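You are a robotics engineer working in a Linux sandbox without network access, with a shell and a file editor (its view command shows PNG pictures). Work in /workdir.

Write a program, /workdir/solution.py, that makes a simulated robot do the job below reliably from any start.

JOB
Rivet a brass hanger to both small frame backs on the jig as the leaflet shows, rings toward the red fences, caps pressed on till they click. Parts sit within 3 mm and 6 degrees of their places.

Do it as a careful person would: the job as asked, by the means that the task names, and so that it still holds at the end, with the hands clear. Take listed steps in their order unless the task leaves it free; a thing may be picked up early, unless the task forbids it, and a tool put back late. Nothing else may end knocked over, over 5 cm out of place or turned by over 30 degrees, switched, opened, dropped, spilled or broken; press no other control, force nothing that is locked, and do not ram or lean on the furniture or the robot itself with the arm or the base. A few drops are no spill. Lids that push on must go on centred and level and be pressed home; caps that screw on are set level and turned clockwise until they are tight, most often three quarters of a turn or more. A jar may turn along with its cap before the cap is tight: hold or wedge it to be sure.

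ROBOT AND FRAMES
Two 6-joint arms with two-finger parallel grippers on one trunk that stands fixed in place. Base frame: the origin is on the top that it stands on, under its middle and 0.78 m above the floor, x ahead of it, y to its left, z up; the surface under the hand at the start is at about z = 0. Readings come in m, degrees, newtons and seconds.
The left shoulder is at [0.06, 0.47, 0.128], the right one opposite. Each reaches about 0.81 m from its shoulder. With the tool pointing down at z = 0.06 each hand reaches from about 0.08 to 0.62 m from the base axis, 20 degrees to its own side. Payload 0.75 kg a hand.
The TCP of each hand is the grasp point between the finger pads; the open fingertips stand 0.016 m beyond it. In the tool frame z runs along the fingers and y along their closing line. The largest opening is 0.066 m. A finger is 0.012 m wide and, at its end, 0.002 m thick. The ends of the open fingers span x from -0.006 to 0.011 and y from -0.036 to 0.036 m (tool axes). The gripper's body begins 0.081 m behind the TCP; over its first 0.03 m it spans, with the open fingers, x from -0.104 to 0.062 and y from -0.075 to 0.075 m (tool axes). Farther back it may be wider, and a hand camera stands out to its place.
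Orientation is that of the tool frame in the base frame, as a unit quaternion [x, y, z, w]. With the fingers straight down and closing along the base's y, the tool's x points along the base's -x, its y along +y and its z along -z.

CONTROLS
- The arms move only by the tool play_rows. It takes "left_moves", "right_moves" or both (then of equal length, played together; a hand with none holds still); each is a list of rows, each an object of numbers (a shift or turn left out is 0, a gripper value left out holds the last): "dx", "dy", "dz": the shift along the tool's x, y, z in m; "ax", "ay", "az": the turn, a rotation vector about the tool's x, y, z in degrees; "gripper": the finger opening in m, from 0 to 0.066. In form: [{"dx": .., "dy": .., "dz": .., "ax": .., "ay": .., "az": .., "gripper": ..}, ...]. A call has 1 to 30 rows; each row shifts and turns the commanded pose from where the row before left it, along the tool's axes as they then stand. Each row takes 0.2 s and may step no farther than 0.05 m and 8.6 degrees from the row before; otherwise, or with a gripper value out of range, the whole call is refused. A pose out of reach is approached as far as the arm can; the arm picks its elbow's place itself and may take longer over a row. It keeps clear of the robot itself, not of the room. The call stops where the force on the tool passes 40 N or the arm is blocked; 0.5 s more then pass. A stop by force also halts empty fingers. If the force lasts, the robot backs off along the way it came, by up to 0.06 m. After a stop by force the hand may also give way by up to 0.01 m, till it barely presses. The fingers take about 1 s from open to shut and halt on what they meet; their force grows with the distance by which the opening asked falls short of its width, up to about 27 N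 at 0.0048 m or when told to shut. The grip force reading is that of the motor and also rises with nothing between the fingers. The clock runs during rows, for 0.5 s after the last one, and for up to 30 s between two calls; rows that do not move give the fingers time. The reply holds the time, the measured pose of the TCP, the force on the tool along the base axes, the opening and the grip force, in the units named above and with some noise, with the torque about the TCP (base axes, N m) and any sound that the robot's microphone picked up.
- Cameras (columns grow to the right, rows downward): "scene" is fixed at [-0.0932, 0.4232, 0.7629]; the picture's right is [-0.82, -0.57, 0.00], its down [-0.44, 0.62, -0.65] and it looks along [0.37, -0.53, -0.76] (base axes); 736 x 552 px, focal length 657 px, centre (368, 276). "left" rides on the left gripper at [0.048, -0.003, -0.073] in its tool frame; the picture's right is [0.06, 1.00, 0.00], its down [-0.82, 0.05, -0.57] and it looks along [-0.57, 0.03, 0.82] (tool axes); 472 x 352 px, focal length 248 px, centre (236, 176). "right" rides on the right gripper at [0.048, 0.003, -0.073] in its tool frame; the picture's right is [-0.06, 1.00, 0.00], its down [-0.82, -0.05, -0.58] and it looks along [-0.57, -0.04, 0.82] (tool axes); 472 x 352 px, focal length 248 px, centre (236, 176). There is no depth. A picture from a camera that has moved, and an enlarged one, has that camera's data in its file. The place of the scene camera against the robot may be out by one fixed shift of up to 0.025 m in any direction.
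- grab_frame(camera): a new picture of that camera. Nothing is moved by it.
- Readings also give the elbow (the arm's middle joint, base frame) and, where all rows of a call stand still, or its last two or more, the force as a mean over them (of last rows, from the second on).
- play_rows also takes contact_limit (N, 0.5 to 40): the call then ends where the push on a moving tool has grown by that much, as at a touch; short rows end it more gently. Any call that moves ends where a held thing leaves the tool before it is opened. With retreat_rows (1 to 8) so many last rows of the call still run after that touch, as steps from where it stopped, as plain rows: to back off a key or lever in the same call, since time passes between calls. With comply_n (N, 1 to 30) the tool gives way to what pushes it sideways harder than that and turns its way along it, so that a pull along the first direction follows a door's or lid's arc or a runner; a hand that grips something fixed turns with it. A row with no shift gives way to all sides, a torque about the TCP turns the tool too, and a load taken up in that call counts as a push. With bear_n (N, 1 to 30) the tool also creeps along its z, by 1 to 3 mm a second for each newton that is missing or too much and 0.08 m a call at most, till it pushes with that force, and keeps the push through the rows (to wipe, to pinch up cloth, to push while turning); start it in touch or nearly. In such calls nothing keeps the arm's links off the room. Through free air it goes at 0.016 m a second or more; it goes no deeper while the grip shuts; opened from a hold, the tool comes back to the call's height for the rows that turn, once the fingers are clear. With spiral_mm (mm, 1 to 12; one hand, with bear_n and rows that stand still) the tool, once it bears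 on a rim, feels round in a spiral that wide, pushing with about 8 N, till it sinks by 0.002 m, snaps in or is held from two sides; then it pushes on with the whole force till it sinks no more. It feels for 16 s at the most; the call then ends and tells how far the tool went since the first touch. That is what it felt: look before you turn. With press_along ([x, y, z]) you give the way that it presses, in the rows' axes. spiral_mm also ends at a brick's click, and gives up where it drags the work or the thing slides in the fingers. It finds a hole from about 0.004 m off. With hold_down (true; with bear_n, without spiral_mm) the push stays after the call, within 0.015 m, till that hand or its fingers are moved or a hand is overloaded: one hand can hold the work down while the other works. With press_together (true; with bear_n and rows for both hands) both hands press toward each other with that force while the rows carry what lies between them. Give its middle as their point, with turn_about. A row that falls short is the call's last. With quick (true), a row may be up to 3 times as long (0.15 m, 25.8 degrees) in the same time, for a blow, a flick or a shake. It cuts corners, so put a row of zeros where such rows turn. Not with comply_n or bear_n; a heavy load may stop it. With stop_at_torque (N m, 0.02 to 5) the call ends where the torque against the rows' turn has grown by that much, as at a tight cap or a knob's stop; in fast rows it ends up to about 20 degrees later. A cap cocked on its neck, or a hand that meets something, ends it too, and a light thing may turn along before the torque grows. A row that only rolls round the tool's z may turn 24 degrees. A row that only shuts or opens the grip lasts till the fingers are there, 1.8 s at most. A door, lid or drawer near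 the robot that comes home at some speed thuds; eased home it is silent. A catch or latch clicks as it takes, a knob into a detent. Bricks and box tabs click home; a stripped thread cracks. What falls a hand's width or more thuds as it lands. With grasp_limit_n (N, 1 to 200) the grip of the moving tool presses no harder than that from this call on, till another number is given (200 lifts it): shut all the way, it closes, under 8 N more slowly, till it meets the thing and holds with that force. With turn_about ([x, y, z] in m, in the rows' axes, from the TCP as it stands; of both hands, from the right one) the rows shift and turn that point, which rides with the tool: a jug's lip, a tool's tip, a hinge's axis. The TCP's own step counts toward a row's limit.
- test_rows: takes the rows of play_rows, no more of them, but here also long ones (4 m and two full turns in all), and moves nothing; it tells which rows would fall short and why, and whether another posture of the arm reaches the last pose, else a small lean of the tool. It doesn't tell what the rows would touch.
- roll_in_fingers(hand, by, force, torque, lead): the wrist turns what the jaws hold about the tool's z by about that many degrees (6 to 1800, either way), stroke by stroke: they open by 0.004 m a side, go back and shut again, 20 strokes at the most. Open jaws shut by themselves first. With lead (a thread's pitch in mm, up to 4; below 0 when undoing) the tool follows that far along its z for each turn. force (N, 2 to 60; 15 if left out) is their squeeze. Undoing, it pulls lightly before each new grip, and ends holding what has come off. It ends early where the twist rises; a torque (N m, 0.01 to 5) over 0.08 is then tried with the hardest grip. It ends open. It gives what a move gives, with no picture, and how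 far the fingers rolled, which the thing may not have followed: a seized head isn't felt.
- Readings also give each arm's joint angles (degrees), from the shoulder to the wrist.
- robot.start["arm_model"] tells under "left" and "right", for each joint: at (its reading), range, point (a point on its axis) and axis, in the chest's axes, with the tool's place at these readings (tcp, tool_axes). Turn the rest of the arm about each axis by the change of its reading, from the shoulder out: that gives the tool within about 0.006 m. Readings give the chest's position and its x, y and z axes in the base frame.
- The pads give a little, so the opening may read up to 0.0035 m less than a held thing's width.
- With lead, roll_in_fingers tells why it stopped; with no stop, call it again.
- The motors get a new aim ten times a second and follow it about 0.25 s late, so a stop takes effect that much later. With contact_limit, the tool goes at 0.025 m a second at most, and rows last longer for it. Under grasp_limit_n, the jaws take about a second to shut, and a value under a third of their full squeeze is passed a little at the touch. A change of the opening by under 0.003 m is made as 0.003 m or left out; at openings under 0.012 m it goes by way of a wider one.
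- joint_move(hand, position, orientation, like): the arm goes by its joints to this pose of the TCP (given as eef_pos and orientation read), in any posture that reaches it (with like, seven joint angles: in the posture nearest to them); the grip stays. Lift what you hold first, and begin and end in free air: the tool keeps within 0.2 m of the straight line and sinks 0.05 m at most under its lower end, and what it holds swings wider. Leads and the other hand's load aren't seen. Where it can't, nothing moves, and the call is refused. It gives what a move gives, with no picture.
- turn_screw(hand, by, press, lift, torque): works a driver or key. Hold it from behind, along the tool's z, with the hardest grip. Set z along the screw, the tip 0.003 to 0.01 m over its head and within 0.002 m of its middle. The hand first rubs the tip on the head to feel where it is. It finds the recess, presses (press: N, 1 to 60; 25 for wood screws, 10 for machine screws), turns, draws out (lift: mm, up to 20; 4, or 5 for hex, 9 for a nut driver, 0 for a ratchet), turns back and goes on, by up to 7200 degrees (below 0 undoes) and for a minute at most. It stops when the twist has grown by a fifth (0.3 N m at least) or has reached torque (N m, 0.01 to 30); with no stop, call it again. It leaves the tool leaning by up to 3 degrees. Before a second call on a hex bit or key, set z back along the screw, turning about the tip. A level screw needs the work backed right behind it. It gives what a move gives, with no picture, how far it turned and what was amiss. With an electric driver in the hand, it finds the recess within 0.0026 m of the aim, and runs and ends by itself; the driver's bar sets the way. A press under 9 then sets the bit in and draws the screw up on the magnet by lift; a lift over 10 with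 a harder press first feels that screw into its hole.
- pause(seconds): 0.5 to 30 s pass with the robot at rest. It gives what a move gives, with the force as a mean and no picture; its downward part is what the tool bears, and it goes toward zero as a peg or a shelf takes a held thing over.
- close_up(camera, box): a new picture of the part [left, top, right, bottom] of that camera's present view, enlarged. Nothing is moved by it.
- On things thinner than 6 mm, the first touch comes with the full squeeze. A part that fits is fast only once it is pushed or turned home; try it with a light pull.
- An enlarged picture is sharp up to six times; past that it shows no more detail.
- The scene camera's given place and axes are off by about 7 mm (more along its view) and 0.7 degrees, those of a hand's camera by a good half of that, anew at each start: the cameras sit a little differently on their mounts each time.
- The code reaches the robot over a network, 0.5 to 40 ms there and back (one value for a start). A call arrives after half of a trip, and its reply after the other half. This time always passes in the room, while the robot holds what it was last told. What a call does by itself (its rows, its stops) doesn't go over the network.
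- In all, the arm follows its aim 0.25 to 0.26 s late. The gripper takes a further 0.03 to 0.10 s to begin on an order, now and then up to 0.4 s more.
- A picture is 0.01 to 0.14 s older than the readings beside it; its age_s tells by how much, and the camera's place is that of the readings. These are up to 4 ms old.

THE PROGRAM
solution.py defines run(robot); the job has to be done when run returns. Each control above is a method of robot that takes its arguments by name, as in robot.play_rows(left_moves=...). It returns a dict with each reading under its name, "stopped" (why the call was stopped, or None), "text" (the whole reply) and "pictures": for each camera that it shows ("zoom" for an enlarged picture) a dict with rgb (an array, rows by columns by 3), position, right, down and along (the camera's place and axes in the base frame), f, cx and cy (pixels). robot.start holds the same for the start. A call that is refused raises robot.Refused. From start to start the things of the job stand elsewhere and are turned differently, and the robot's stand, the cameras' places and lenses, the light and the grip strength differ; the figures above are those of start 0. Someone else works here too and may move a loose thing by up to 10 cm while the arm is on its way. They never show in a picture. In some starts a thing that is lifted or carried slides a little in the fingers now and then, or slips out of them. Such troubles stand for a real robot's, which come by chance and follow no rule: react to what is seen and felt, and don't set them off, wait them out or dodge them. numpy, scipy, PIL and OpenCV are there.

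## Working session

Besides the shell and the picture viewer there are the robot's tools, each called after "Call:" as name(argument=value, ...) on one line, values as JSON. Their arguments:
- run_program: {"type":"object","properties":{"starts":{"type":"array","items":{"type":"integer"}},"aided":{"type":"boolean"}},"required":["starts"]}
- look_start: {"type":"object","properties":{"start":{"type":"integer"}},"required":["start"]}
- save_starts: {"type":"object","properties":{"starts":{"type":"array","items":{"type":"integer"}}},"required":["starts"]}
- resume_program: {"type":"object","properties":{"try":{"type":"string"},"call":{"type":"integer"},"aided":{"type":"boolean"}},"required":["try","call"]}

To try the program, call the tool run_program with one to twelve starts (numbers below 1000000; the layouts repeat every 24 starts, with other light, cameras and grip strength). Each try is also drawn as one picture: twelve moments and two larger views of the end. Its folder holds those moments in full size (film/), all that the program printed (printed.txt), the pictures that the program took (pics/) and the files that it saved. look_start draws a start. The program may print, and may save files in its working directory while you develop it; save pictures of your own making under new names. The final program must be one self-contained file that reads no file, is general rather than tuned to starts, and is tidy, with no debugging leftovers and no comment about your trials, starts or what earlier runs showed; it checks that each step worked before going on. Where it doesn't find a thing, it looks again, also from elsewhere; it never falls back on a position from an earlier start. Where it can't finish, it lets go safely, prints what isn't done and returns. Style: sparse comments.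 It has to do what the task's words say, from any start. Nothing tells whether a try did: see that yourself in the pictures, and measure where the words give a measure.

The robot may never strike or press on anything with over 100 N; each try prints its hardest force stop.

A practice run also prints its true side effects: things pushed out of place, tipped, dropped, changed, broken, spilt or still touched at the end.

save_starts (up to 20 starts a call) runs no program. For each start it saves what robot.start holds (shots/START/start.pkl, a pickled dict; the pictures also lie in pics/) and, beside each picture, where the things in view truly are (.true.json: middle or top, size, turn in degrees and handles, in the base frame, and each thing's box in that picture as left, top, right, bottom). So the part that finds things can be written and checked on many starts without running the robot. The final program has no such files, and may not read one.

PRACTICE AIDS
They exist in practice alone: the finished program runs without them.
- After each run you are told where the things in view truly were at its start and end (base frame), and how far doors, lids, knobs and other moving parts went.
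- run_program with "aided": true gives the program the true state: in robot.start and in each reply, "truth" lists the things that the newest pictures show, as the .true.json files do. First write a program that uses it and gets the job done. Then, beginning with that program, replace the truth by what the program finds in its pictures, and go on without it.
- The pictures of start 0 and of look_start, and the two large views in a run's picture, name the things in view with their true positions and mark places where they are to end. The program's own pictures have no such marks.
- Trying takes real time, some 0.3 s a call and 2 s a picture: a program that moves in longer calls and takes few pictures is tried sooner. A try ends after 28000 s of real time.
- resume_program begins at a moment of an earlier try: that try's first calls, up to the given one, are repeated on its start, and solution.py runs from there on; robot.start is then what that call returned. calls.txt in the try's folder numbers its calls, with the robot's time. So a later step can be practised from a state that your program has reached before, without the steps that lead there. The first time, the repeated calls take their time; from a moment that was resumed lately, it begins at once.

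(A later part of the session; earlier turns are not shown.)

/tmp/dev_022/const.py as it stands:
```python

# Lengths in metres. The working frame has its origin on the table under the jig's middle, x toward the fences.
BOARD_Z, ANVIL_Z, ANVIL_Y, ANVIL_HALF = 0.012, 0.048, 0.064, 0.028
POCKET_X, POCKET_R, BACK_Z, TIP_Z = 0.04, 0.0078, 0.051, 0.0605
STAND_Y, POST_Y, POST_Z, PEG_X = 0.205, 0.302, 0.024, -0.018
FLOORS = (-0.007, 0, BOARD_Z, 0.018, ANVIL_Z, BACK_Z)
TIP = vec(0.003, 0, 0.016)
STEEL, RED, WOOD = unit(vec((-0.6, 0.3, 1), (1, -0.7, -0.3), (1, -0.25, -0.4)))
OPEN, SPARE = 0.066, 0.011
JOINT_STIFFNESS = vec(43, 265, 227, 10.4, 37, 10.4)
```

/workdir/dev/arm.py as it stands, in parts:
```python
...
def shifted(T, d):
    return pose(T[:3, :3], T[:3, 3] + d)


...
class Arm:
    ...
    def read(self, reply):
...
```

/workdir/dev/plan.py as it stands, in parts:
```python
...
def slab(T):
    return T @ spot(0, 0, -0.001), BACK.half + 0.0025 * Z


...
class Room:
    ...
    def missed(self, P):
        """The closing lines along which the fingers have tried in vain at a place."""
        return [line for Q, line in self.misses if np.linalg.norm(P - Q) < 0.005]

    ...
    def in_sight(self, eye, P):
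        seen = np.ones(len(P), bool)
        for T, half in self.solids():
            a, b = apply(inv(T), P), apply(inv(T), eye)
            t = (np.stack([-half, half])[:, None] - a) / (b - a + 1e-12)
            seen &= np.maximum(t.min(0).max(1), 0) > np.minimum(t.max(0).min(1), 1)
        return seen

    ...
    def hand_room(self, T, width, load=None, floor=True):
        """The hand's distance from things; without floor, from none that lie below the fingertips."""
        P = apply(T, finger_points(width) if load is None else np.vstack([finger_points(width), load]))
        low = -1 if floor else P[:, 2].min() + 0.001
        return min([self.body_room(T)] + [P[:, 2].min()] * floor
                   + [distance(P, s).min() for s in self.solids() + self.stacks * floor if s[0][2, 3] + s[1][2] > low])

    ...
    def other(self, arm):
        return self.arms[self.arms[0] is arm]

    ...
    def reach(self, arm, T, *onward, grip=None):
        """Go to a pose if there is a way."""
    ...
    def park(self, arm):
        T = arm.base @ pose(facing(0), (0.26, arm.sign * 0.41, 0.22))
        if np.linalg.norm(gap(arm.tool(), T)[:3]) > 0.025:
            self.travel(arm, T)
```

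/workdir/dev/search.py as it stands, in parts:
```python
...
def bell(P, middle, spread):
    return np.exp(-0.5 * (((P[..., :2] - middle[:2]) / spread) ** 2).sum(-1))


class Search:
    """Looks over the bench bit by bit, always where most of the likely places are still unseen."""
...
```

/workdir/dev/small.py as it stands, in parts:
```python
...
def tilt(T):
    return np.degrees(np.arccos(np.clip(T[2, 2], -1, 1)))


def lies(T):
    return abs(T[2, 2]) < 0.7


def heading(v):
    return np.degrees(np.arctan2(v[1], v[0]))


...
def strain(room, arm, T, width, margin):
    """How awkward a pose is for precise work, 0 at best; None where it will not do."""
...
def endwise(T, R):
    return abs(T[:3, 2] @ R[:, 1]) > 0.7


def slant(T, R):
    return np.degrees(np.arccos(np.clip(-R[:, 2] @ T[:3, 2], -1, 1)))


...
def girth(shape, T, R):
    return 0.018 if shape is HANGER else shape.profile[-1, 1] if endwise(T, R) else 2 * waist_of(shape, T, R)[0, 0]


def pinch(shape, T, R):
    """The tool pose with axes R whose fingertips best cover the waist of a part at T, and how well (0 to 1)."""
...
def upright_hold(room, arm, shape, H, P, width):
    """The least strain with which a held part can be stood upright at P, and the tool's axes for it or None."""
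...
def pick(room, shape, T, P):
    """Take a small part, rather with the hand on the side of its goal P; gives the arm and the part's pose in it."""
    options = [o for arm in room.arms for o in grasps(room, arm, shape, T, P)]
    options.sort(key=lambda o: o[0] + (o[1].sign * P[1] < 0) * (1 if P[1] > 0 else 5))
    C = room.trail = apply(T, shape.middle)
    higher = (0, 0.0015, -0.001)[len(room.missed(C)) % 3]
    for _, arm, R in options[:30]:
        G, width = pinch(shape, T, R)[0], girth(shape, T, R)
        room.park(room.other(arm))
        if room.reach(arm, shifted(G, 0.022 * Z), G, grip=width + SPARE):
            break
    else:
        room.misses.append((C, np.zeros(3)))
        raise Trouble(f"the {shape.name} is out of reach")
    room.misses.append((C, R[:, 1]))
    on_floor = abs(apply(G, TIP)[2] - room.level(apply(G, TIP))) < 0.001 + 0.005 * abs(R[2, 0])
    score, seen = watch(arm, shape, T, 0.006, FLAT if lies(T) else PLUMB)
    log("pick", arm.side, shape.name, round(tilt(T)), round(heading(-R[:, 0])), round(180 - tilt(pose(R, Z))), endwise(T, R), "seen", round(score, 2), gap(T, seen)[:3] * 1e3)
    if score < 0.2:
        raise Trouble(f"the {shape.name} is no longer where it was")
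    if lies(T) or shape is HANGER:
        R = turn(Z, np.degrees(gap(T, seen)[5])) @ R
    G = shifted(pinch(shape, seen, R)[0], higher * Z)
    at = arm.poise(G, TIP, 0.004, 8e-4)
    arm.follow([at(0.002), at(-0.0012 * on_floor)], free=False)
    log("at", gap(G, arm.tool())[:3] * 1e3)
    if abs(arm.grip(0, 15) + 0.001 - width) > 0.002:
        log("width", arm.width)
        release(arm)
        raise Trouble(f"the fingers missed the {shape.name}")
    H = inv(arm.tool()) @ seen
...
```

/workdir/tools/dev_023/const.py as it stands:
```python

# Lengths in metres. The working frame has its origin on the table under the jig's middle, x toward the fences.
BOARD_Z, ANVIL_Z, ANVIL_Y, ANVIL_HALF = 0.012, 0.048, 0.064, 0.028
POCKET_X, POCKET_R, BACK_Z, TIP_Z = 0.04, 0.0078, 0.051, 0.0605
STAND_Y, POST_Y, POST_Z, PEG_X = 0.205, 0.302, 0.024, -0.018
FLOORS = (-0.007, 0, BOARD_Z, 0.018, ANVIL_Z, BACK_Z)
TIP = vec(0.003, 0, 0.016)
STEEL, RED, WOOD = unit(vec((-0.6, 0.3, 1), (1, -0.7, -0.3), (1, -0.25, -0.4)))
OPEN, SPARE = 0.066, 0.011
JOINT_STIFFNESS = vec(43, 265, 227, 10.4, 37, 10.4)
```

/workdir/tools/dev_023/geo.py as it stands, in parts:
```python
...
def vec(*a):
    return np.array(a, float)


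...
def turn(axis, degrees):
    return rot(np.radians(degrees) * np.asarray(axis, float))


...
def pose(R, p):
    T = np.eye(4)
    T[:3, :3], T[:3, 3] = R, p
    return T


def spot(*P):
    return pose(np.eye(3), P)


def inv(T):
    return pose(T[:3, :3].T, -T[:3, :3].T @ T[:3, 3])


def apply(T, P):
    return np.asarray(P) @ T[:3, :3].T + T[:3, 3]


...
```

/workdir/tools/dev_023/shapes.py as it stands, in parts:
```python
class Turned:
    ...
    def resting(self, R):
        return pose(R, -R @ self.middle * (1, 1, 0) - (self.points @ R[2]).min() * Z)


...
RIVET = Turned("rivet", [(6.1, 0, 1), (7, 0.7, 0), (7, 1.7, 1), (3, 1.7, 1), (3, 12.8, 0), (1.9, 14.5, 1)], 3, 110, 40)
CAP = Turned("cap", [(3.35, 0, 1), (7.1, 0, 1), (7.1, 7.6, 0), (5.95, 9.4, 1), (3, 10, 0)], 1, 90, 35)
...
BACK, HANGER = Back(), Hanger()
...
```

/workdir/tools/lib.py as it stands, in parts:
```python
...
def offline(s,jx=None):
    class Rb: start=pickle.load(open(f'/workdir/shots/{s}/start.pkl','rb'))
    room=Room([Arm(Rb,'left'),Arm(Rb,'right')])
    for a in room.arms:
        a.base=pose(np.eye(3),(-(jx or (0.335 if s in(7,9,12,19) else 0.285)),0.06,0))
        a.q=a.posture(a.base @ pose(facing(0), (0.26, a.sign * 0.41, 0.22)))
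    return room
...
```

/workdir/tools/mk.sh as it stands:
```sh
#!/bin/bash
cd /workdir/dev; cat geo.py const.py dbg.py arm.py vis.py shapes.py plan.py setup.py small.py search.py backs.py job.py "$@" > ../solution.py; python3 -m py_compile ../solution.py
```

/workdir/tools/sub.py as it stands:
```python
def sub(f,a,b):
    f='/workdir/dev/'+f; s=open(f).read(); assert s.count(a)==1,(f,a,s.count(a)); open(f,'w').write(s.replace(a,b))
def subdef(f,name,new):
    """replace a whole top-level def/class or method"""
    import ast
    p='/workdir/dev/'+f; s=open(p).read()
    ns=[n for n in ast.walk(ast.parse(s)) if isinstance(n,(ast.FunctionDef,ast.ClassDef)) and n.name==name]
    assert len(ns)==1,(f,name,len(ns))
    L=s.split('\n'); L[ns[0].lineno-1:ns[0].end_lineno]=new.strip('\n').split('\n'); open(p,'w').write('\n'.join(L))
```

```bash
cd /workdir; export OMP_NUM_THREADS=1; python3 - <<'E'
exec(open('/workdir/tools/sub.py').read())
subdef('small.py','grasps','''def squeeze_in(room, shape, T, G):
    """The opening and the shift off centre with which the fingers get down beside a part, and the cost; or None."""
    R = G[:3, :3]
    width, extent = girth(shape, T, R), 2 * np.abs(apply(inv(G) @ T, shape.points)[:, 1]).max() * lies(T)
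    for spare, aside, cost in ((SPARE, 0, 0), (0.005, 0, 2), (0.005, 0.0025, 3), (0.005, -0.0025, 3)):
        opening, shift = max(width + spare, extent + spare - 0.008 * (spare == SPARE)), aside * np.cross(R[:, 1], Z)
        if room.hand_room(shifted(G, shift), opening, floor=False) > spare / 8:
            return opening, shift, cost
    return None


def grasps(room, arm, shape, T, P):
    """Ways to take a part that is bound for P, with their cost; if it isn't upright, so that the wrist can right it."""
    if shape is HANGER:
        ways = itertools.product([heading(T[:3, 0])], range(-20, 21, 10))
    elif lies(T):
        ways = itertools.product(heading(T[:3, 2]) + np.arange(0, 360, 15), range(-45, 46, 5))
    else:
        ways = itertools.product(range(0, 360, 15), (-45, -35, -25, -12, 0, 12, 25, 35, 45))
    C, onward = apply(T, shape.middle), {}
    for R in itertools.starmap(facing, ways):
        G, cover = pinch(shape, T, R)
        eye = (shifted(G, 0.01 * Z) @ arm.mount)[:3, 3]
        fit = cover > 0.15 and room.in_sight(eye, C[None])[0] and squeeze_in(room, shape, T, G)
        cost = strain(room, arm, shifted(G, fit[1]), fit[0], 0) if fit else None
        if cost is not None:
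            H, askew = inv(G) @ T, np.arcsin(min(1, abs(R[:, 1] @ T[:3, 2])))
            lean = tuple(np.round(H[:3, 2], 1))
            if lean not in onward:
                onward[lean] = upright_hold(room, arm, shape, H, P, girth(shape, T, R))[0]
            cost += fit[2] + onward[lean] + 3 * sum(abs(line @ R[:, 1]) > 0.85 for line in room.missed(C))
            cost += slant(T, R) / 30 + max(0, 0.5 - cover) * 4 + 8 * np.sin(askew) + 12 * max(0, np.sin(2 * askew) - 0.5)
            yield cost, arm, R, *fit[:2]
''')
sub('small.py','''opening, shift = max(width + spare, extent + spare - 0.008 * (spare == SPARE)), aside''','''opening, shift = max(width + spare, extent + 0.003), aside''')
sub('small.py','''    for _, arm, R in options[:30]:
        G, width = pinch(shape, T, R)[0], girth(shape, T, R)
        room.park(room.other(arm))
        if room.reach(arm, shifted(G, 0.022 * Z), G, grip=width + SPARE):
''','''    for _, arm, R, opening, shift in options[:30]:
        G, width = shifted(pinch(shape, T, R)[0], shift), girth(shape, T, R)
        room.park(room.other(arm))
        if room.reach(arm, shifted(G, 0.022 * Z), G, grip=opening):
''')
sub('small.py','''pinch(shape, seen, R)[0], higher * Z)''','''pinch(shape, seen, R)[0], shift + higher * Z)''')
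sub('small.py','''endwise(T, R), "seen"''','''endwise(T, R), round(opening * 1e3), shift * 1e3, "seen"''')
E
cat > /tmp/g2.py <<'E'
import os; os.environ['MODS']='geo const arm vis shapes plan small backs search'
exec(open('/workdir/tools/lib.py').read())
import time
room=offline(20)
for sg in (1,-1): room.loose['back',sg]=slab(spot(0,sg*ANVIL_Y,ANVIL_Z)); del room.loose['hanger',sg]
def best(shape,T):
    o=sorted(grasps(room,room.arms[0],shape,T,vec(0.04,0.064,0.0545)),key=lambda o:o[0])
    if not o: return '   ----    '
    c,a,R,op,sh=o[0]
    return '%2d a%2d l%2d o%2d%s'%(c,np.degrees(np.arcsin(min(1,abs(R[:,1]@T[:3,2])))),180-tilt(pose(R,Z)),op*1e3,'s' if sh.any() else ' ')
for name,shape,tl,wall,n,z in (('capL',CAP,90,vec(0.062,0.368,0),X,-0.007),('capLb',CAP,90,vec(0.14,0.3,0),X,-0.007),('capU',CAP,0,vec(0.14,0.19,0),X,0),('rivL',RIVET,110,vec(0,0.34,0),Y,0),('rivL2',RIVET,110,vec(-0.14,0.2,0),-X,0),('rivU',RIVET,0,vec(-0.14,0.2,0),-X,0)):
    for g in (0.0003,0.03):
        row=[]; t=time.time()
        for yaw in (range(0,360,30) if tl and g<0.01 else [0,90]):
            T=shape.resting(turn(Z,yaw)@turn(Y,tl)); d=(apply(T,shape.points)@n).min()
            row.append(best(shape,shifted(T,wall+z*Z+(g-d)*n)))
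        print(name,g,'|'.join(row),round((time.time()-t)/len(row),1),flush=True)
E
time python3 /tmp/g2.py
```

```text
capL 0.0003 14 a 0 l30 o19s|19 a30 l19 o19s|19 a75 l 9 o16s|16 a90 l 9 o20 |19 a74 l20 o16s|14 a14 l 4 o19s|11 a 0 l30 o19 |13 a14 l30 o19s|19 a75 l 9 o16s|16 a90 l 9 o20 |19 a74 l45 o16s|19 a30 l19 o19s 4.1
capL 0.03  7 a 0 l15 o25 | 5 a 0 l45 o25  5.2
capLb 0.0003    ----    |19 a30 l19 o19s|22 a60 l30 o18s|19 a90 l24 o15s|22 a60 l15 o18s|18 a29 l19 o25 |12 a 0 l19 o19s|18 a29 l19 o25 |22 a59 l15 o18s|19 a90 l24 o15s|22 a60 l30 o18s|19 a30 l19 o19s 3.4
capLb 0.03  6 a 0 l30 o25 | 5 a 0 l39 o25  5.6
capU 0.0003  5 a 0 l11 o19 | 5 a 0 l11 o19  2.0
capU 0.03  0 a 0 l11 o25 | 0 a 0 l11 o25  3.3
rivL 0.0003 21 a70 l 4 o20 |15 a14 l30 o19s| 8 a 0 l45 o17 | 8 a 0 l20 o17 |10 a 0 l 4 o17 |16 a14 l19 o19s|21 a70 l 4 o20 |24 a54 l 0 o21s|13 a 0 l30 o19s| 9 a 0 l25 o25 |14 a14 l24 o19 |24 a54 l 0 o21s 2.5
rivL 0.03  7 a 0 l45 o17 | 7 a 0 l34 o17  2.4
rivL2 0.0003  8 a 0 l24 o25 |13 a 0 l30 o19s|24 a54 l 0 o21s|21 a70 l 4 o20 |15 a14 l30 o19s| 8 a 0 l45 o17 | 7 a 0 l45 o17 | 9 a 0 l35 o17 |15 a14 l30 o19s|21 a70 l 4 o20 |24 a54 l 0 o21s|13 a 0 l30 o19s 2.5
rivL2 0.03  7 a 0 l35 o17 | 8 a 0 l20 o17  2.4
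rivU 0.0003  4 a 0 l11 o11 | 4 a 0 l11 o11  3.7
rivU 0.03  0 a 0 l11 o17 | 0 a 0 l11 o17  3.5
real	3m25.800s
user	3m22.006s
sys	0m3.698s
```

```bash
cd /workdir; export OMP_NUM_THREADS=1; tools/mk.sh; python3 tools/mock.py 12; grep "TROUBLE\|END\|pick" /tmp/mock/log.txt | cut -c1-170; cat > /tmp/s1.py <<'E'
import os; os.environ['MODS']='geo const arm vis shapes plan setup small backs search job'
exec(open('/workdir/tools/lib.py').read())
log=lambda *a:None
for s,side,trail in ((0,-1,None),(7,1,None),(0,1,vec(0.058,0.3,0))):
  room=offline(s); shape=RIVET
  for a in room.arms: a.can=lambda *x:True; a.follow=(lambda a:lambda path,*x,**k:setattr(a,'q',path[-1]))(a)
  home, tr = vec(-0.06, 0.24 * side), vec(9, 9) if trail is None else trail
  near = lambda P: (bell(P, home, (0.08, 0.13)) + 0.05) * (P[..., 1] * side > -0.05) + 20 * bell(P, tr, 0.06)
  for f in (near,lambda P: 0.08 + 5 * bell(P, vec(0, side * STAND_Y), 0.06)):
    S=Search(room,f); w0=S.weight.copy(); rem=[]
    for arm in iter(S.advance,None): rem.append(S.weight.sum()/w0.sum())
    un=(S.weight==w0)&(w0>0.02)
    print(s,side,len(rem),np.round(rem,2),'unseen',un.sum(),'of',(w0>0.02).sum(),'inner',(un&(abs(S.cells[:,0])<0.18)&(abs(S.cells[:,1])<0.42)).sum(),flush=True)
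E
time python3 /tmp/s1.py
```

```text
time 43.26703333854675
[7] pick right rivet 0 90 12 False 17 [ 0.  0. -0.] seen 0.8 [0. 0. 0.]
[32] pick left rivet 0 -90 12 False 17 [-0. -0.  0.] seen 0.8 [0. 0. 0.]
[182] pick left hanger 0 0 10 False 29 [0. 0. 0.] seen 0.8 [0. 0. 0.]
[210] pick right hanger 0 0 0 False 29 [0. 0. 0.] seen 0.8 [0. 0. 0.]
[232] pick right cap 0 0 12 False 25 [0. 0. 0.] seen 0.8 [0. 0. 0.]
[268] pick left cap 0 -45 12 False 25 [ 0. -0.  0.] seen 0.8 [0. 0. 0.]
[302] END {1: [], -1: []}
0 -1 17 [0.69 0.51 0.39 0.3  0.22 0.18 0.14 0.11 0.09 0.07 0.06 0.05 0.04 0.04 0.03 0.03 0.03] unseen 114 of 1131 inner 30
0 -1 29 [0.57 0.4  0.32 0.27 0.24 0.22 0.2  0.18 0.16 0.14 0.13 0.12 0.1  0.09 0.08 0.08 0.07 0.06 0.06 0.05 0.04 0.04 0.04 0.04 0.03 0.03 0.03 0.03 0.03] unseen 143 of 2162 inner 36
7 1 18 [0.71 0.52 0.39 0.32 0.26 0.21 0.17 0.14 0.11 0.09 0.08 0.06 0.05 0.04 0.03 0.03 0.02 0.02] unseen 56 of 1229 inner 15
7 1 30 [0.57 0.4  0.32 0.26 0.23 0.21 0.19 0.17 0.15 0.14 0.12 0.11 0.1  0.09 0.08 0.07 0.07 0.06 0.05 0.05 0.05 0.04 0.04 0.03 0.03 0.03 0.03 0.03 0.02 0.02] unseen 137 of 2162 inner 36
0 1 22 [0.44 0.27 0.18 0.13 0.09 0.07 0.06 0.04 0.03 0.03 0.02 0.02 0.01 0.01 0.01 0.01 0.01 0.01 0.   0.   0.   0.  ] unseen 60 of 1229 inner 15
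0 1 29 [0.57 0.4  0.32 0.27 0.23 0.21 0.19 0.17 0.15 0.14 0.12 0.11 0.1  0.09 0.08 0.07 0.06 0.06 0.05 0.05 0.04 0.04 0.04 0.03 0.03 0.03 0.03 0.03 0.02] unseen 149 of 2162 inner 40
real	2m38.531s
user	2m36.224s
sys	0m2.231s
```

Call:
run_program(starts=[10,12,13,20,1,2,4,6,9,15,21,23], aided=true)

```text
start 10: the program ran to its end; ended at 1308 s after 812 calls; force stops 0; side effects: none; picture: runs/024_start10/film.png
truly, at the start (base frame, m): press rivet middle [0.343, 0.24, 0.019], turned -6.0 degrees; small frame back middle [0.285, 0.145, 0.05], turned -90.0 degrees; brass hanger middle [0.284, 0.242, 0.027], turned -90.0 degrees; press rivet middle [0.146, -0.091, 0.019], turned 131.0 degrees; small frame back middle [0.285, -0.265, 0.05], turned 90.0 degrees; brass hanger middle [0.283, -0.362, 0.027], turned -90.0 degrees; rivet cap middle [0.382, 0.206, 0.017], turned 50.0 degrees; riveting jig middle [0.285, -0.06, 0.035], turned -90.0 degrees; riveting board middle [0.285, -0.06, 0.024], turned -90.0 degrees; riveting leaflet middle [0.54, -0.16, 0.133], turned -90.0 degrees; rubber stamp middle [0.21, 0.34, 0.039], turned -75.0 degrees; tile shard middle [0.512, 0.117, -0.004], turned -90.0 degrees; mortar crumb middle [0.437, 0.209, -0.004], turned -90.0 degrees; tile shard middle [0.391, 0.403, -0.004], turned -90.0 degrees; ink pad middle [0.24, 0.49, 0.008], turned -90.0 degrees; mortar lump middle [0.397, 0.474, 0.004], turned -90.0 degrees
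truly, at the end (base frame, m): small frame back middle [0.284, 0.003, 0.05], turned -90.0 degrees; brass hanger middle [0.341, 0.003, 0.054], turned -91.0 degrees; small frame back middle [0.285, -0.123, 0.05], turned -90.0 degrees; brass hanger middle [0.342, -0.124, 0.054], turned -90.0 degrees; rivet cap middle [0.325, 0.003, 0.058], turned 35.0 degrees; rivet cap middle [0.326, -0.124, 0.058], turned -44.0 degrees; rubber stamp middle [0.21, 0.34, 0.039], turned -75.0 degrees; wooden caddy middle [0.48, -0.523, 0.033], turned -66.0 degrees; picture hanger middle [0.519, -0.46, 0.017], turned -90.0 degrees; picture hanger middle [0.525, -0.48, 0.01], turned -138.0 degrees; wood offcut middle [0.501, -0.564, 0.014], turned -78.0 degrees; riveting leaflet middle [0.54, -0.16, 0.133], turned -90.0 degrees; pencil stub middle [0.537, -0.582, 0.01], turned 119.0 degrees; riveting jig middle [0.285, -0.06, 0.035], turned -90.0 degrees; riveting board middle [0.285, -0.06, 0.024], turned -90.0 degrees; picture hanger middle [0.615, -0.42, 0.002], turned -145.0 degrees
the rivet is no longer where it was

start 12: the program ran to its end; ended at 925 s after 502 calls; force stops 0; side effects: none; picture: runs/024_start12/film.png
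truly, at the start (base frame, m): press rivet middle [0.201, 0.294, 0.007], turned 159.0 degrees; small frame back middle [0.335, 0.145, 0.05], turned -90.0 degrees; brass hanger middle [0.334, 0.242, 0.027], turned -90.0 degrees; press rivet middle [0.244, -0.411, 0.007], turned 113.0 degrees; small frame back middle [0.335, -0.265, 0.05], turned 90.0 degrees; brass hanger middle [0.333, -0.362, 0.027], turned -90.0 degrees; rivet cap middle [0.471, 0.098, 0.017], turned -10.0 degrees; rivet cap middle [0.47, -0.124, 0.017], turned -69.0 degrees; riveting jig middle [0.335, -0.06, 0.035], turned -90.0 degrees; riveting board middle [0.335, -0.06, 0.024], turned -90.0 degrees; riveting leaflet middle [0.59, -0.16, 0.133], turned -90.0 degrees; rubber stamp middle [0.26, 0.34, 0.039], turned -75.0 degrees; tile shard middle [0.441, 0.403, -0.004], turned -90.0 degrees; tile shard middle [0.562, 0.117, -0.004], turned -90.0 degrees; ink pad middle [0.29, 0.49, 0.008], turned -90.0 degrees; mortar lump middle [0.495, 0.409, -0.002], turned -90.0 degrees
truly, at the end (base frame, m): small frame back middle [0.335, 0.003, 0.05], turned -90.0 degrees; brass hanger middle [0.392, 0.003, 0.054], turned -90.0 degrees; small frame back middle [0.334, -0.123, 0.05], turned -91.0 degrees; brass hanger middle [0.391, -0.124, 0.054], turned -89.0 degrees; rivet cap middle [0.375, 0.004, 0.058], turned -24.0 degrees; rivet cap middle [0.375, -0.124, 0.058], turned 157.0 degrees; rubber stamp middle [0.26, 0.34, 0.039], turned -75.0 degrees; ink pad middle [0.29, 0.49, 0.008], turned -90.0 degrees; tile shard middle [0.441, 0.403, -0.004], turned -90.0 degrees; mortar lump middle [0.447, 0.474, 0.004], turned -90.0 degrees; split rivet middle [0.468, -0.485, 0.012], turned -136.0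 degrees; split rivet middle [0.472, -0.497, 0.014], turned 159.0 degrees; split rivet middle [0.475, -0.514, 0.012], turned 130.0 degrees; mortar lump middle [0.495, 0.409, -0.002], turned -90.0 degrees; wooden caddy middle [0.53, -0.523, 0.033], turned -66.0 degrees; picture hanger middle [0.55, -0.447, 0.013], turned 147.0 degrees
truly, parts that move: picture hanger ring turns from 0 (shut) to 100 (open) degrees: 26.2 at the start, 26.2 to 26.2 on the way, 26.2 at the end
no clear way for the left hand

start 13: the program ran to its end; ended at 829 s after 474 calls; force stops 0; side effects: none; picture: runs/024_start13/film.png
truly, at the start (base frame, m): press rivet middle [0.261, 0.318, 0.007], turned -113.0 degrees; small frame back middle [0.285, 0.145, 0.05], turned -90.0 degrees; brass hanger middle [0.284, 0.242, 0.027], turned -90.0 degrees; press rivet middle [0.213, -0.394, 0.019], turned 61.0 degrees; small frame back middle [0.285, -0.265, 0.05], turned 90.0 degrees; brass hanger middle [0.284, -0.362, 0.027], turned -90.0 degrees; rivet cap middle [0.424, 0.104, 0.017], turned -1.0 degrees; rivet cap middle [0.412, -0.318, 0.017], turned 0.0 degrees; riveting jig middle [0.285, -0.06, 0.035], turned -90.0 degrees; riveting board middle [0.285, -0.06, 0.024], turned -90.0 degrees; rubber stamp middle [0.21, 0.34, 0.039], turned -75.0 degrees; riveting leaflet middle [0.54, -0.16, 0.133], turned -90.0 degrees; mortar crumb middle [0.437, 0.209, -0.004], turned -90.0 degrees; tile shard middle [0.391, 0.403, -0.004], turned -90.0 degrees; tile shard middle [0.512, 0.118, -0.004], turned -90.0 degrees; ink pad middle [0.24, 0.49, 0.008], turned -90.0 degrees
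truly, at the end (base frame, m): small frame back middle [0.285, 0.002, 0.05], turned -89.0 degrees; brass hanger middle [0.342, 0.003, 0.054], turned -90.0 degrees; small frame back middle [0.284, -0.123, 0.05], turned -91.0 degrees; brass hanger middle [0.341, -0.125, 0.054], turned -92.0 degrees; rivet cap middle [0.325, 0.003, 0.058], turned 0.0 degrees; rivet cap middle [0.324, -0.124, 0.058], turned -75.0 degrees; rubber stamp middle [0.21, 0.34, 0.039], turned -75.0 degrees; ink pad middle [0.24, 0.49, 0.008], turned -90.0 degrees; tile shard middle [0.391, 0.403, -0.004], turned -90.0 degrees; split rivet middle [0.4, -0.492, 0.015], turned 66.0 degrees; split rivet middle [0.407, -0.475, 0.012], turned -97.0 degrees; mortar lump middle [0.397, 0.474, 0.004], turned -90.0 degrees; split rivet middle [0.418, -0.485, 0.012], turned -136.0 degrees; split rivet middle [0.422, -0.497, 0.014], turned 159.0 degrees; split rivet middle [0.414, -0.516, 0.014], turned -159.0 degrees; split rivet middle [0.426, -0.514, 0.012], turned 130.0 degrees
truly, parts that move: picture hanger ring turns from 0 (shut) to 100 (open) degrees: 26.2 at the start, 26.2 to 26.2 on the way, 26.2 at the end; picture hanger ring turns from 0 (shut) to 100 (open) degrees: 26.2 at the start, 26.2 to 26.2 on the way, 26.2 at the end; picture hanger ring turns from 0 (shut) to 100 (open) degrees: 29.6 at the start, 29.6 to 29.6 on the way, 29.6 at the end

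start 20: the program ran to its end; ended at 3661 s after 2313 calls; force stops 0; side effects: none; picture: runs/024_start20/film.png
truly, at the start (base frame, m): press rivet middle [0.159, 0.236, 0.019], turned 38.0 degrees; small frame back middle [0.285, 0.145, 0.05], turned -90.0 degrees; brass hanger middle [0.284, 0.242, 0.027], turned -90.0 degrees; press rivet middle [0.319, -0.417, 0.007], turned 61.0 degrees; small frame back middle [0.285, -0.265, 0.05], turned 90.0 degrees; brass hanger middle [0.283, -0.362, 0.027], turned -90.0 degrees; rivet cap middle [0.356, 0.308, 0.0], turned 1.0 degrees; rivet cap middle [0.413, -0.042, 0.017], turned 34.0 degrees; riveting jig middle [0.285, -0.06, 0.035], turned -90.0 degrees; riveting board middle [0.285, -0.06, 0.024], turned -90.0 degrees; mortar crumb middle [0.437, 0.209, -0.004], turned -90.0 degrees; tile shard middle [0.391, 0.403, -0.004], turned -90.0 degrees; rubber stamp middle [0.21, 0.34, 0.039], turned -75.0 degrees; mortar lump middle [0.397, 0.474, 0.004], turned -90.0 degrees; riveting leaflet middle [0.54, -0.16, 0.133], turned -90.0 degrees; mortar lump middle [0.538, 0.439, 0.011], turned -90.0 degrees
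truly, at the end (base frame, m): small frame back middle [0.284, 0.003, 0.05], turned -89.0 degrees; brass hanger middle [0.341, 0.003, 0.054], turned -91.0 degrees; small frame back middle [0.285, -0.123, 0.05], turned -90.0 degrees; brass hanger middle [0.342, -0.123, 0.054], turned -90.0 degrees; rivet cap middle [0.324, 0.004, 0.058], turned -34.0 degrees; rivet cap middle [0.325, -0.123, 0.058], turned -91.0 degrees; rubber stamp middle [0.21, 0.34, 0.039], turned -75.0 degrees; ink pad middle [0.24, 0.49, 0.008], turned -90.0 degrees; tile shard middle [0.391, 0.403, -0.004], turned -90.0 degrees; split rivet middle [0.407, -0.475, 0.012], turned -97.0 degrees; split rivet middle [0.418, -0.485, 0.012], turned -136.0 degrees; mortar lump middle [0.397, 0.474, 0.004], turned -90.0 degrees; split rivet middle [0.422, -0.497, 0.014], turned 159.0 degrees; split rivet middle [0.425, -0.514, 0.012], turned 130.0 degrees; split rivet middle [0.433, -0.515, 0.01], turned 146.0 degrees; mortar lump middle [0.445, 0.409, -0.002], turned -90.0 degrees
truly, parts that move: picture hanger ring turns from 0 (shut) to 100 (open) degrees: 26.2 at the start, 26.2 to 29.6 on the way, 29.6 at the end; picture hanger ring turns from 0 (shut) to 100 (open) degrees: 26.2 at the start, 26.2 to 26.2 on the way, 26.2 at the end; picture hanger ring turns from 0 (shut) to 100 (open) degrees: 29.6 at the start, 29.6 to 29.6 on the way, 29.6 at the end
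the rivet is no longer where it was
no cap is to be found
no cap is to be found
the fingers missed the cap

start 1: the program ran to its end; ended at 932 s after 537 calls; force stops 0; side effects: none; picture: runs/024_start1/film.png
truly, at the start (base frame, m): press rivet middle [0.339, 0.313, 0.007], turned -129.0 degrees; small frame back middle [0.285, 0.145, 0.05], turned -90.0 degrees; brass hanger middle [0.284, 0.242, 0.027], turned -90.0 degrees; press rivet middle [0.162, -0.315, 0.019], turned 125.0 degrees; small frame back middle [0.285, -0.265, 0.05], turned 90.0 degrees; brass hanger middle [0.283, -0.362, 0.027], turned -90.0 degrees; rivet cap middle [0.442, 0.225, -0.002], turned 89.0 degrees; riveting jig middle [0.285, -0.06, 0.035], turned -90.0 degrees; riveting board middle [0.285, -0.06, 0.024], turned -90.0 degrees; rubber stamp middle [0.21, 0.34, 0.039], turned -75.0 degrees; tile shard middle [0.391, 0.403, -0.004], turned -90.0 degrees; mortar lump middle [0.445, 0.409, -0.002], turned -90.0 degrees; mortar lump middle [0.397, 0.474, 0.004], turned -90.0 degrees; mortar crumb middle [0.437, 0.202, -0.004], turned -101.0 degrees; riveting leaflet middle [0.54, -0.16, 0.133], turned -90.0 degrees; ink pad middle [0.24, 0.49, 0.008], turned -90.0 degrees
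truly, at the end (base frame, m): small frame back middle [0.284, 0.003, 0.05], turned -90.0 degrees; brass hanger middle [0.341, 0.004, 0.054], turned -89.0 degrees; small frame back middle [0.285, -0.122, 0.05], turned -90.0 degrees; brass hanger middle [0.342, -0.124, 0.054], turned -90.0 degrees; rivet cap middle [0.324, 0.004, 0.058], turned 75.0 degrees; rivet cap middle [0.325, -0.123, 0.058], turned -102.0 degrees; rubber stamp middle [0.21, 0.34, 0.039], turned -75.0 degrees; wooden caddy middle [0.48, -0.523, 0.033], turned -66.0 degrees; picture hanger middle [0.519, -0.46, 0.017], turned -90.0 degrees; picture hanger middle [0.525, -0.48, 0.01], turned -138.0 degrees; wood offcut middle [0.501, -0.564, 0.014], turned -78.0 degrees; pencil stub middle [0.537, -0.582, 0.01], turned 119.0 degrees; riveting leaflet middle [0.54, -0.16, 0.133], turned -90.0 degrees; riveting jig middle [0.285, -0.06, 0.035], turned -90.0 degrees; riveting board middle [0.285, -0.06, 0.024], turned -90.0 degrees; picture hanger middle [0.61, -0.425, 0.002], turned -150.0 degrees

start 2: the program ran to its end; ended at 1072 s after 664 calls; force stops 0; side effects: none; picture: runs/024_start2/film.png
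truly, at the start (base frame, m): press rivet middle [0.309, 0.083, 0.019], turned 169.0 degrees; small frame back middle [0.285, 0.145, 0.05], turned -90.0 degrees; brass hanger middle [0.284, 0.242, 0.027], turned -90.0 degrees; press rivet middle [0.173, -0.232, 0.019], turned -21.0 degrees; small frame back middle [0.285, -0.265, 0.05], turned 90.0 degrees; brass hanger middle [0.283, -0.362, 0.027], turned -90.0 degrees; rivet cap middle [0.4, 0.096, 0.017], turned 156.0 degrees; riveting jig middle [0.285, -0.06, 0.035], turned -90.0 degrees; mortar crumb middle [0.437, 0.209, -0.004], turned -90.0 degrees; riveting board middle [0.285, -0.06, 0.024], turned -90.0 degrees; rubber stamp middle [0.21, 0.34, 0.039], turned -75.0 degrees; tile shard middle [0.512, 0.117, -0.004], turned -90.0 degrees; riveting leaflet middle [0.54, -0.16, 0.133], turned -90.0 degrees; tile shard middle [0.391, 0.403, -0.004], turned -90.0 degrees; mortar lump middle [0.445, 0.409, -0.002], turned -90.0 degrees; mortar lump middle [0.397, 0.474, 0.004], turned -90.0 degrees
truly, at the end (base frame, m): small frame back middle [0.285, 0.003, 0.05], turned -90.0 degrees; brass hanger middle [0.342, 0.003, 0.054], turned -92.0 degrees; small frame back middle [0.285, -0.122, 0.05], turned -90.0 degrees; brass hanger middle [0.342, -0.123, 0.054], turned -90.0 degrees; rivet cap middle [0.325, 0.004, 0.058], turned 140.0 degrees; rivet cap middle [0.325, -0.123, 0.058], turned -112.0 degrees; rubber stamp middle [0.21, 0.34, 0.039], turned -75.0 degrees; ink pad middle [0.24, 0.49, 0.008], turned -90.0 degrees; tile shard middle [0.391, 0.403, -0.004], turned -90.0 degrees; mortar lump middle [0.397, 0.474, 0.004], turned -90.0 degrees; mortar lump middle [0.445, 0.409, -0.002], turned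 -90.0 degrees; wooden caddy middle [0.48, -0.523, 0.033], turned -66.0 degrees; picture hanger middle [0.519, -0.46, 0.017], turned -90.0 degrees; wire spool middle [0.459, -0.592, 0.015], turned -70.0 degrees; mortar lump middle [0.538, 0.439, 0.011], turned -90.0 degrees; wood offcut middle [0.501, -0.564, 0.014], turned -78.0 degrees
the rivet is no longer where it was
the cap is no longer where it was

start 4: the program ran to its end; ended at 947 s after 551 calls; force stops 0; side effects: none; picture: runs/024_start4/film.png
truly, at the start (base frame, m): press rivet middle [0.149, 0.245, 0.019], turned -111.0 degrees; small frame back middle [0.285, 0.145, 0.05], turned -90.0 degrees; brass hanger middle [0.284, 0.242, 0.027], turned -90.0 degrees; press rivet middle [0.273, -0.461, 0.007], turned -125.0 degrees; small frame back middle [0.285, -0.265, 0.05], turned 90.0 degrees; brass hanger middle [0.283, -0.362, 0.027], turned -90.0 degrees; rivet cap middle [0.416, -0.029, 0.017], turned -6.0 degrees; rivet cap middle [0.412, -0.253, 0.017], turned -10.0 degrees; riveting jig middle [0.285, -0.06, 0.035], turned -90.0 degrees; riveting board middle [0.285, -0.06, 0.024], turned -90.0 degrees; riveting leaflet middle [0.54, -0.16, 0.133], turned -90.0 degrees; mortar crumb middle [0.437, 0.209, -0.004], turned -90.0 degrees; rubber stamp middle [0.21, 0.34, 0.039], turned -75.0 degrees; tile shard middle [0.512, 0.117, -0.004], turned -90.0 degrees; tile shard middle [0.391, 0.403, -0.004], turned -90.0 degrees; mortar lump middle [0.445, 0.409, -0.002], turned -90.0 degrees
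truly, at the end (base frame, m): small frame back middle [0.285, 0.002, 0.05], turned -89.0 degrees; brass hanger middle [0.341, 0.003, 0.054], turned -94.0 degrees; small frame back middle [0.284, -0.125, 0.05], turned -87.0 degrees; brass hanger middle [0.342, -0.124, 0.054], turned -89.0 degrees; rivet cap middle [0.325, 0.004, 0.058], turned -126.0 degrees; rivet cap middle [0.325, -0.124, 0.058], turned -101.0 degrees; rubber stamp middle [0.21, 0.34, 0.039], turned -75.0 degrees; ink pad middle [0.24, 0.49, 0.008], turned -90.0 degrees; tile shard middle [0.391, 0.403, -0.004], turned -90.0 degrees; mortar lump middle [0.397, 0.474, 0.004], turned -90.0 degrees; mortar lump middle [0.445, 0.409, -0.002], turned -90.0 degrees; wooden caddy middle [0.48, -0.523, 0.033], turned -66.0 degrees; picture hanger middle [0.519, -0.46, 0.017], turned -90.0 degrees; picture hanger middle [0.525, -0.48, 0.01], turned -138.0 degrees; mortar lump middle [0.538, 0.439, 0.011], turned -90.0 degrees; wood offcut middle [0.501, -0.564, 0.014], turned -78.0 degrees
the hanger does not go on

start 6: the program ran to its end; ended at 834 s after 464 calls; force stops 0; side effects: none; picture: runs/024_start6/film.png
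truly, at the start (base frame, m): press rivet middle [0.283, 0.3, 0.005], turned 92.0 degrees; small frame back middle [0.285, 0.145, 0.05], turned -90.0 degrees; brass hanger middle [0.284, 0.242, 0.027], turned -90.0 degrees; small frame back middle [0.285, -0.265, 0.05], turned 90.0 degrees; brass hanger middle [0.283, -0.362, 0.027], turned -90.0 degrees; rivet cap middle [0.39, 0.143, 0.017], turned 68.0 degrees; rivet cap middle [0.401, -0.299, 0.017], turned 128.0 degrees; riveting jig middle [0.285, -0.06, 0.035], turned -90.0 degrees; mortar crumb middle [0.437, 0.209, -0.004], turned -90.0 degrees; riveting board middle [0.285, -0.06, 0.024], turned -90.0 degrees; rubber stamp middle [0.21, 0.34, 0.039], turned -75.0 degrees; tile shard middle [0.391, 0.403, -0.004], turned -90.0 degrees; tile shard middle [0.512, 0.117, -0.004], turned -90.0 degrees; riveting leaflet middle [0.54, -0.16, 0.133], turned -90.0 degrees; mortar lump middle [0.397, 0.474, 0.004], turned -90.0 degrees; mortar lump middle [0.538, 0.439, 0.011], turned -90.0 degrees
truly, at the end (base frame, m): small frame back middle [0.284, 0.003, 0.05], turned -89.0 degrees; brass hanger middle [0.341, 0.005, 0.054], turned -88.0 degrees; small frame back middle [0.284, -0.122, 0.05], turned -91.0 degrees; brass hanger middle [0.342, -0.124, 0.054], turned -91.0 degrees; rivet cap middle [0.324, 0.004, 0.058], turned 55.0 degrees; rivet cap middle [0.325, -0.123, 0.058], turned 126.0 degrees; rubber stamp middle [0.21, 0.34, 0.039], turned -75.0 degrees; ink pad middle [0.24, 0.49, 0.008], turned -90.0 degrees; tile shard middle [0.391, 0.403, -0.004], turned -90.0 degrees; wooden caddy middle [0.48, -0.523, 0.033], turned -66.0 degrees; picture hanger middle [0.519, -0.46, 0.017], turned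 -90.0 degrees; picture hanger middle [0.525, -0.48, 0.01], turned -138.0 degrees; wood offcut middle [0.501, -0.564, 0.014], turned -78.0 degrees; mortar crumb middle [0.437, 0.209, -0.004], turned -90.0 degrees; pencil stub middle [0.537, -0.582, 0.01], turned 119.0 degrees; riveting leaflet middle [0.54, -0.16, 0.133], turned -90.0 degrees

start 9: the program ran to its end; ended at 961 s after 520 calls; force stops 0; side effects: none; picture: runs/024_start9/film.png
truly, at the start (base frame, m): press rivet middle [0.372, 0.306, 0.005], turned 63.0 degrees; small frame back middle [0.335, 0.145, 0.05], turned -90.0 degrees; brass hanger middle [0.334, 0.242, 0.027], turned -90.0 degrees; press rivet middle [0.283, -0.432, 0.007], turned 12.0 degrees; small frame back middle [0.335, -0.265, 0.05], turned 90.0 degrees; brass hanger middle [0.333, -0.362, 0.027], turned -90.0 degrees; rivet cap middle [0.456, 0.198, 0.017], turned -79.0 degrees; rivet cap middle [0.467, -0.282, 0.017], turned -5.0 degrees; riveting jig middle [0.335, -0.06, 0.035], turned -90.0 degrees; riveting board middle [0.335, -0.06, 0.024], turned -90.0 degrees; riveting leaflet middle [0.59, -0.16, 0.133], turned -90.0 degrees; rubber stamp middle [0.26, 0.34, 0.039], turned -75.0 degrees; tile shard middle [0.562, 0.117, -0.004], turned -90.0 degrees; mortar crumb middle [0.487, 0.209, -0.004], turned -90.0 degrees; tile shard middle [0.441, 0.403, -0.004], turned -90.0 degrees; ink pad middle [0.29, 0.49, 0.008], turned -90.0 degrees
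truly, at the end (base frame, m): small frame back middle [0.334, 0.003, 0.05], turned -90.0 degrees; brass hanger middle [0.391, 0.004, 0.054], turned -90.0 degrees; small frame back middle [0.334, -0.123, 0.05], turned -91.0 degrees; brass hanger middle [0.391, -0.124, 0.054], turned -91.0 degrees; rivet cap middle [0.374, 0.004, 0.058], turned -94.0 degrees; rivet cap middle [0.375, -0.124, 0.058], turned -110.0 degrees; rubber stamp middle [0.26, 0.34, 0.039], turned -75.0 degrees; wooden caddy middle [0.53, -0.523, 0.033], turned -66.0 degrees; wire spool middle [0.509, -0.592, 0.015], turned -70.0 degrees; wood offcut middle [0.551, -0.564, 0.014], turned -78.0 degrees; riveting jig middle [0.335, -0.06, 0.035], turned -90.0 degrees; riveting board middle [0.335, -0.06, 0.024], turned -90.0 degrees; pencil stub middle [0.587, -0.582, 0.01], turned 119.0 degrees; riveting leaflet middle [0.59, -0.16, 0.133], turned -90.0 degrees

start 15: the program ran to its end; ended at 1909 s after 1146 calls; force stops 0; side effects: none; picture: runs/024_start15/film.png
truly, at the start (base frame, m): press rivet middle [0.17, 0.219, 0.019], turned -143.0 degrees; small frame back middle [0.285, 0.145, 0.05], turned -90.0 degrees; brass hanger middle [0.284, 0.242, 0.027], turned -90.0 degrees; press rivet middle [0.256, -0.201, 0.019], turned -166.0 degrees; small frame back middle [0.285, -0.265, 0.05], turned 90.0 degrees; brass hanger middle [0.284, -0.362, 0.027], turned -90.0 degrees; rivet cap middle [0.35, 0.227, 0.017], turned -155.0 degrees; rivet cap middle [0.416, -0.367, 0.017], turned -156.0 degrees; riveting jig middle [0.285, -0.06, 0.035], turned -90.0 degrees; riveting board middle [0.285, -0.06, 0.024], turned -90.0 degrees; rubber stamp middle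 [0.21, 0.34, 0.039], turned -75.0 degrees; mortar crumb middle [0.437, 0.209, -0.004], turned -90.0 degrees; tile shard middle [0.391, 0.403, -0.004], turned -90.0 degrees; riveting leaflet middle [0.54, -0.16, 0.133], turned -90.0 degrees; mortar lump middle [0.445, 0.409, -0.002], turned -90.0 degrees; tile shard middle [0.512, 0.118, -0.004], turned -90.0 degrees
truly, at the end (base frame, m): small frame back middle [0.284, 0.003, 0.05], turned -90.0 degrees; brass hanger middle [0.341, 0.003, 0.054], turned -91.0 degrees; small frame back middle [0.285, -0.124, 0.05], turned -90.0 degrees; brass hanger middle [0.341, -0.124, 0.054], turned -89.0 degrees; rivet cap middle [0.325, 0.003, 0.058], turned 175.0 degrees; rivet cap middle [0.325, -0.124, 0.058], turned -80.0 degrees; rubber stamp middle [0.21, 0.34, 0.039], turned -75.0 degrees; ink pad middle [0.24, 0.49, 0.008], turned -90.0 degrees; tile shard middle [0.391, 0.403, -0.004], turned -90.0 degrees; mortar lump middle [0.445, 0.409, -0.002], turned -90.0 degrees; wooden caddy middle [0.48, -0.523, 0.033], turned -65.0 degrees; picture hanger middle [0.519, -0.459, 0.017], turned -90.0 degrees; picture hanger middle [0.525, -0.48, 0.01], turned -138.0 degrees; wood offcut middle [0.501, -0.564, 0.014], turned -78.0 degrees; pencil stub middle [0.538, -0.582, 0.01], turned 119.0 degrees; riveting leaflet middle [0.54, -0.16, 0.133], turned -90.0 degrees
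the cap does not go on
the cap is no longer where it was
the cap is no longer where it was
the cap is no longer where it was

start 21: the program ran to its end; ended at 757 s after 435 calls; force stops 0; side effects: none; picture: runs/024_start21/film.png
truly, at the start (base frame, m): press rivet middle [0.336, 0.205, 0.019], turned -137.0 degrees; small frame back middle [0.285, 0.145, 0.05], turned -90.0 degrees; brass hanger middle [0.284, 0.242, 0.027], turned -90.0 degrees; press rivet middle [0.22, -0.386, 0.019], turned 61.0 degrees; small frame back middle [0.285, -0.265, 0.05], turned 90.0 degrees; brass hanger middle [0.283, -0.362, 0.027], turned -90.0 degrees; rivet cap middle [0.415, 0.175, 0.017], turned -70.0 degrees; rivet cap middle [0.402, -0.222, 0.017], turned -102.0 degrees; riveting jig middle [0.285, -0.06, 0.035], turned -90.0 degrees; riveting board middle [0.285, -0.06, 0.024], turned -90.0 degrees; riveting leaflet middle [0.54, -0.16, 0.133], turned -90.0 degrees; rubber stamp middle [0.21, 0.34, 0.039], turned -75.0 degrees; mortar crumb middle [0.437, 0.209, -0.004], turned -90.0 degrees; tile shard middle [0.391, 0.403, -0.004], turned -90.0 degrees; tile shard middle [0.512, 0.117, -0.004], turned -90.0 degrees; ink pad middle [0.24, 0.49, 0.008], turned -90.0 degrees
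truly, at the end (base frame, m): small frame back middle [0.284, 0.002, 0.05], turned -89.0 degrees; brass hanger middle [0.341, 0.004, 0.054], turned -89.0 degrees; small frame back middle [0.285, -0.123, 0.05], turned -90.0 degrees; brass hanger middle [0.342, -0.124, 0.054], turned -90.0 degrees; rivet cap middle [0.325, 0.003, 0.058], turned -100.0 degrees; rivet cap middle [0.325, -0.124, 0.058], turned -88.0 degrees; tile shard middle [0.391, 0.403, -0.004], turned -90.0 degrees; mortar crumb middle [0.401, 0.315, -0.005], turned -90.0 degrees; wooden caddy middle [0.48, -0.523, 0.033], turned -66.0 degrees; picture hanger middle [0.504, -0.472, 0.016], turned 166.0 degrees; picture hanger middle [0.519, -0.46, 0.017], turned -90.0 degrees; picture hanger middle [0.525, -0.48, 0.01], turned -138.0 degrees; wood offcut middle [0.501, -0.564, 0.014], turned -78.0 degrees; mortar crumb middle [0.437, 0.209, -0.004], turned -90.0 degrees; pencil stub middle [0.537, -0.582, 0.01], turned 119.0 degrees; riveting leaflet middle [0.54, -0.16, 0.133], turned -90.0 degrees

start 23: the program ran to its end; ended at 860 s after 485 calls; force stops 0; side effects: none; picture: runs/024_start23/film.png
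truly, at the start (base frame, m): press rivet middle [0.151, 0.158, 0.019], turned -140.0 degrees; small frame back middle [0.285, 0.145, 0.05], turned -90.0 degrees; brass hanger middle [0.284, 0.242, 0.027], turned -90.0 degrees; press rivet middle [0.124, -0.213, 0.005], turned -89.0 degrees; small frame back middle [0.285, -0.265, 0.05], turned 90.0 degrees; brass hanger middle [0.283, -0.362, 0.027], turned -90.0 degrees; rivet cap middle [0.424, 0.17, 0.017], turned 50.0 degrees; rivet cap middle [0.409, -0.298, 0.017], turned 176.0 degrees; riveting jig middle [0.285, -0.06, 0.035], turned -90.0 degrees; riveting board middle [0.285, -0.06, 0.024], turned -90.0 degrees; riveting leaflet middle [0.54, -0.16, 0.133], turned -90.0 degrees; mortar crumb middle [0.437, 0.209, -0.004], turned -90.0 degrees; tile shard middle [0.391, 0.403, -0.004], turned -90.0 degrees; mortar lump middle [0.445, 0.409, -0.002], turned -90.0 degrees; tile shard middle [0.512, 0.117, -0.004], turned -90.0 degrees; mortar lump middle [0.397, 0.474, 0.004], turned -90.0 degrees
truly, at the end (base frame, m): small frame back middle [0.284, 0.003, 0.05], turned -90.0 degrees; brass hanger middle [0.342, 0.003, 0.054], turned -91.0 degrees; small frame back middle [0.284, -0.124, 0.05], turned -91.0 degrees; brass hanger middle [0.342, -0.124, 0.054], turned -90.0 degrees; rivet cap middle [0.325, 0.003, 0.058], turned 37.0 degrees; rivet cap middle [0.325, -0.125, 0.058], turned 147.0 degrees; tile shard middle [0.391, 0.403, -0.004], turned -90.0 degrees; split rivet middle [0.414, -0.516, 0.014], turned -159.0 degrees; wooden caddy middle [0.48, -0.523, 0.033], turned -66.0 degrees; picture hanger middle [0.519, -0.46, 0.017], turned -90.0 degrees; picture hanger middle [0.525, -0.48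, 0.01], turned -138.0 degrees; mortar crumb middle [0.437, 0.209, -0.004], turned -90.0 degrees; wood offcut middle [0.501, -0.564, 0.014], turned -78.0 degrees; pencil stub middle [0.537, -0.582, 0.01], turned 119.0 degrees; riveting leaflet middle [0.54, -0.16, 0.133], turned -90.0 degrees; riveting jig middle [0.285, -0.06, 0.035], turned -90.0 degrees
```

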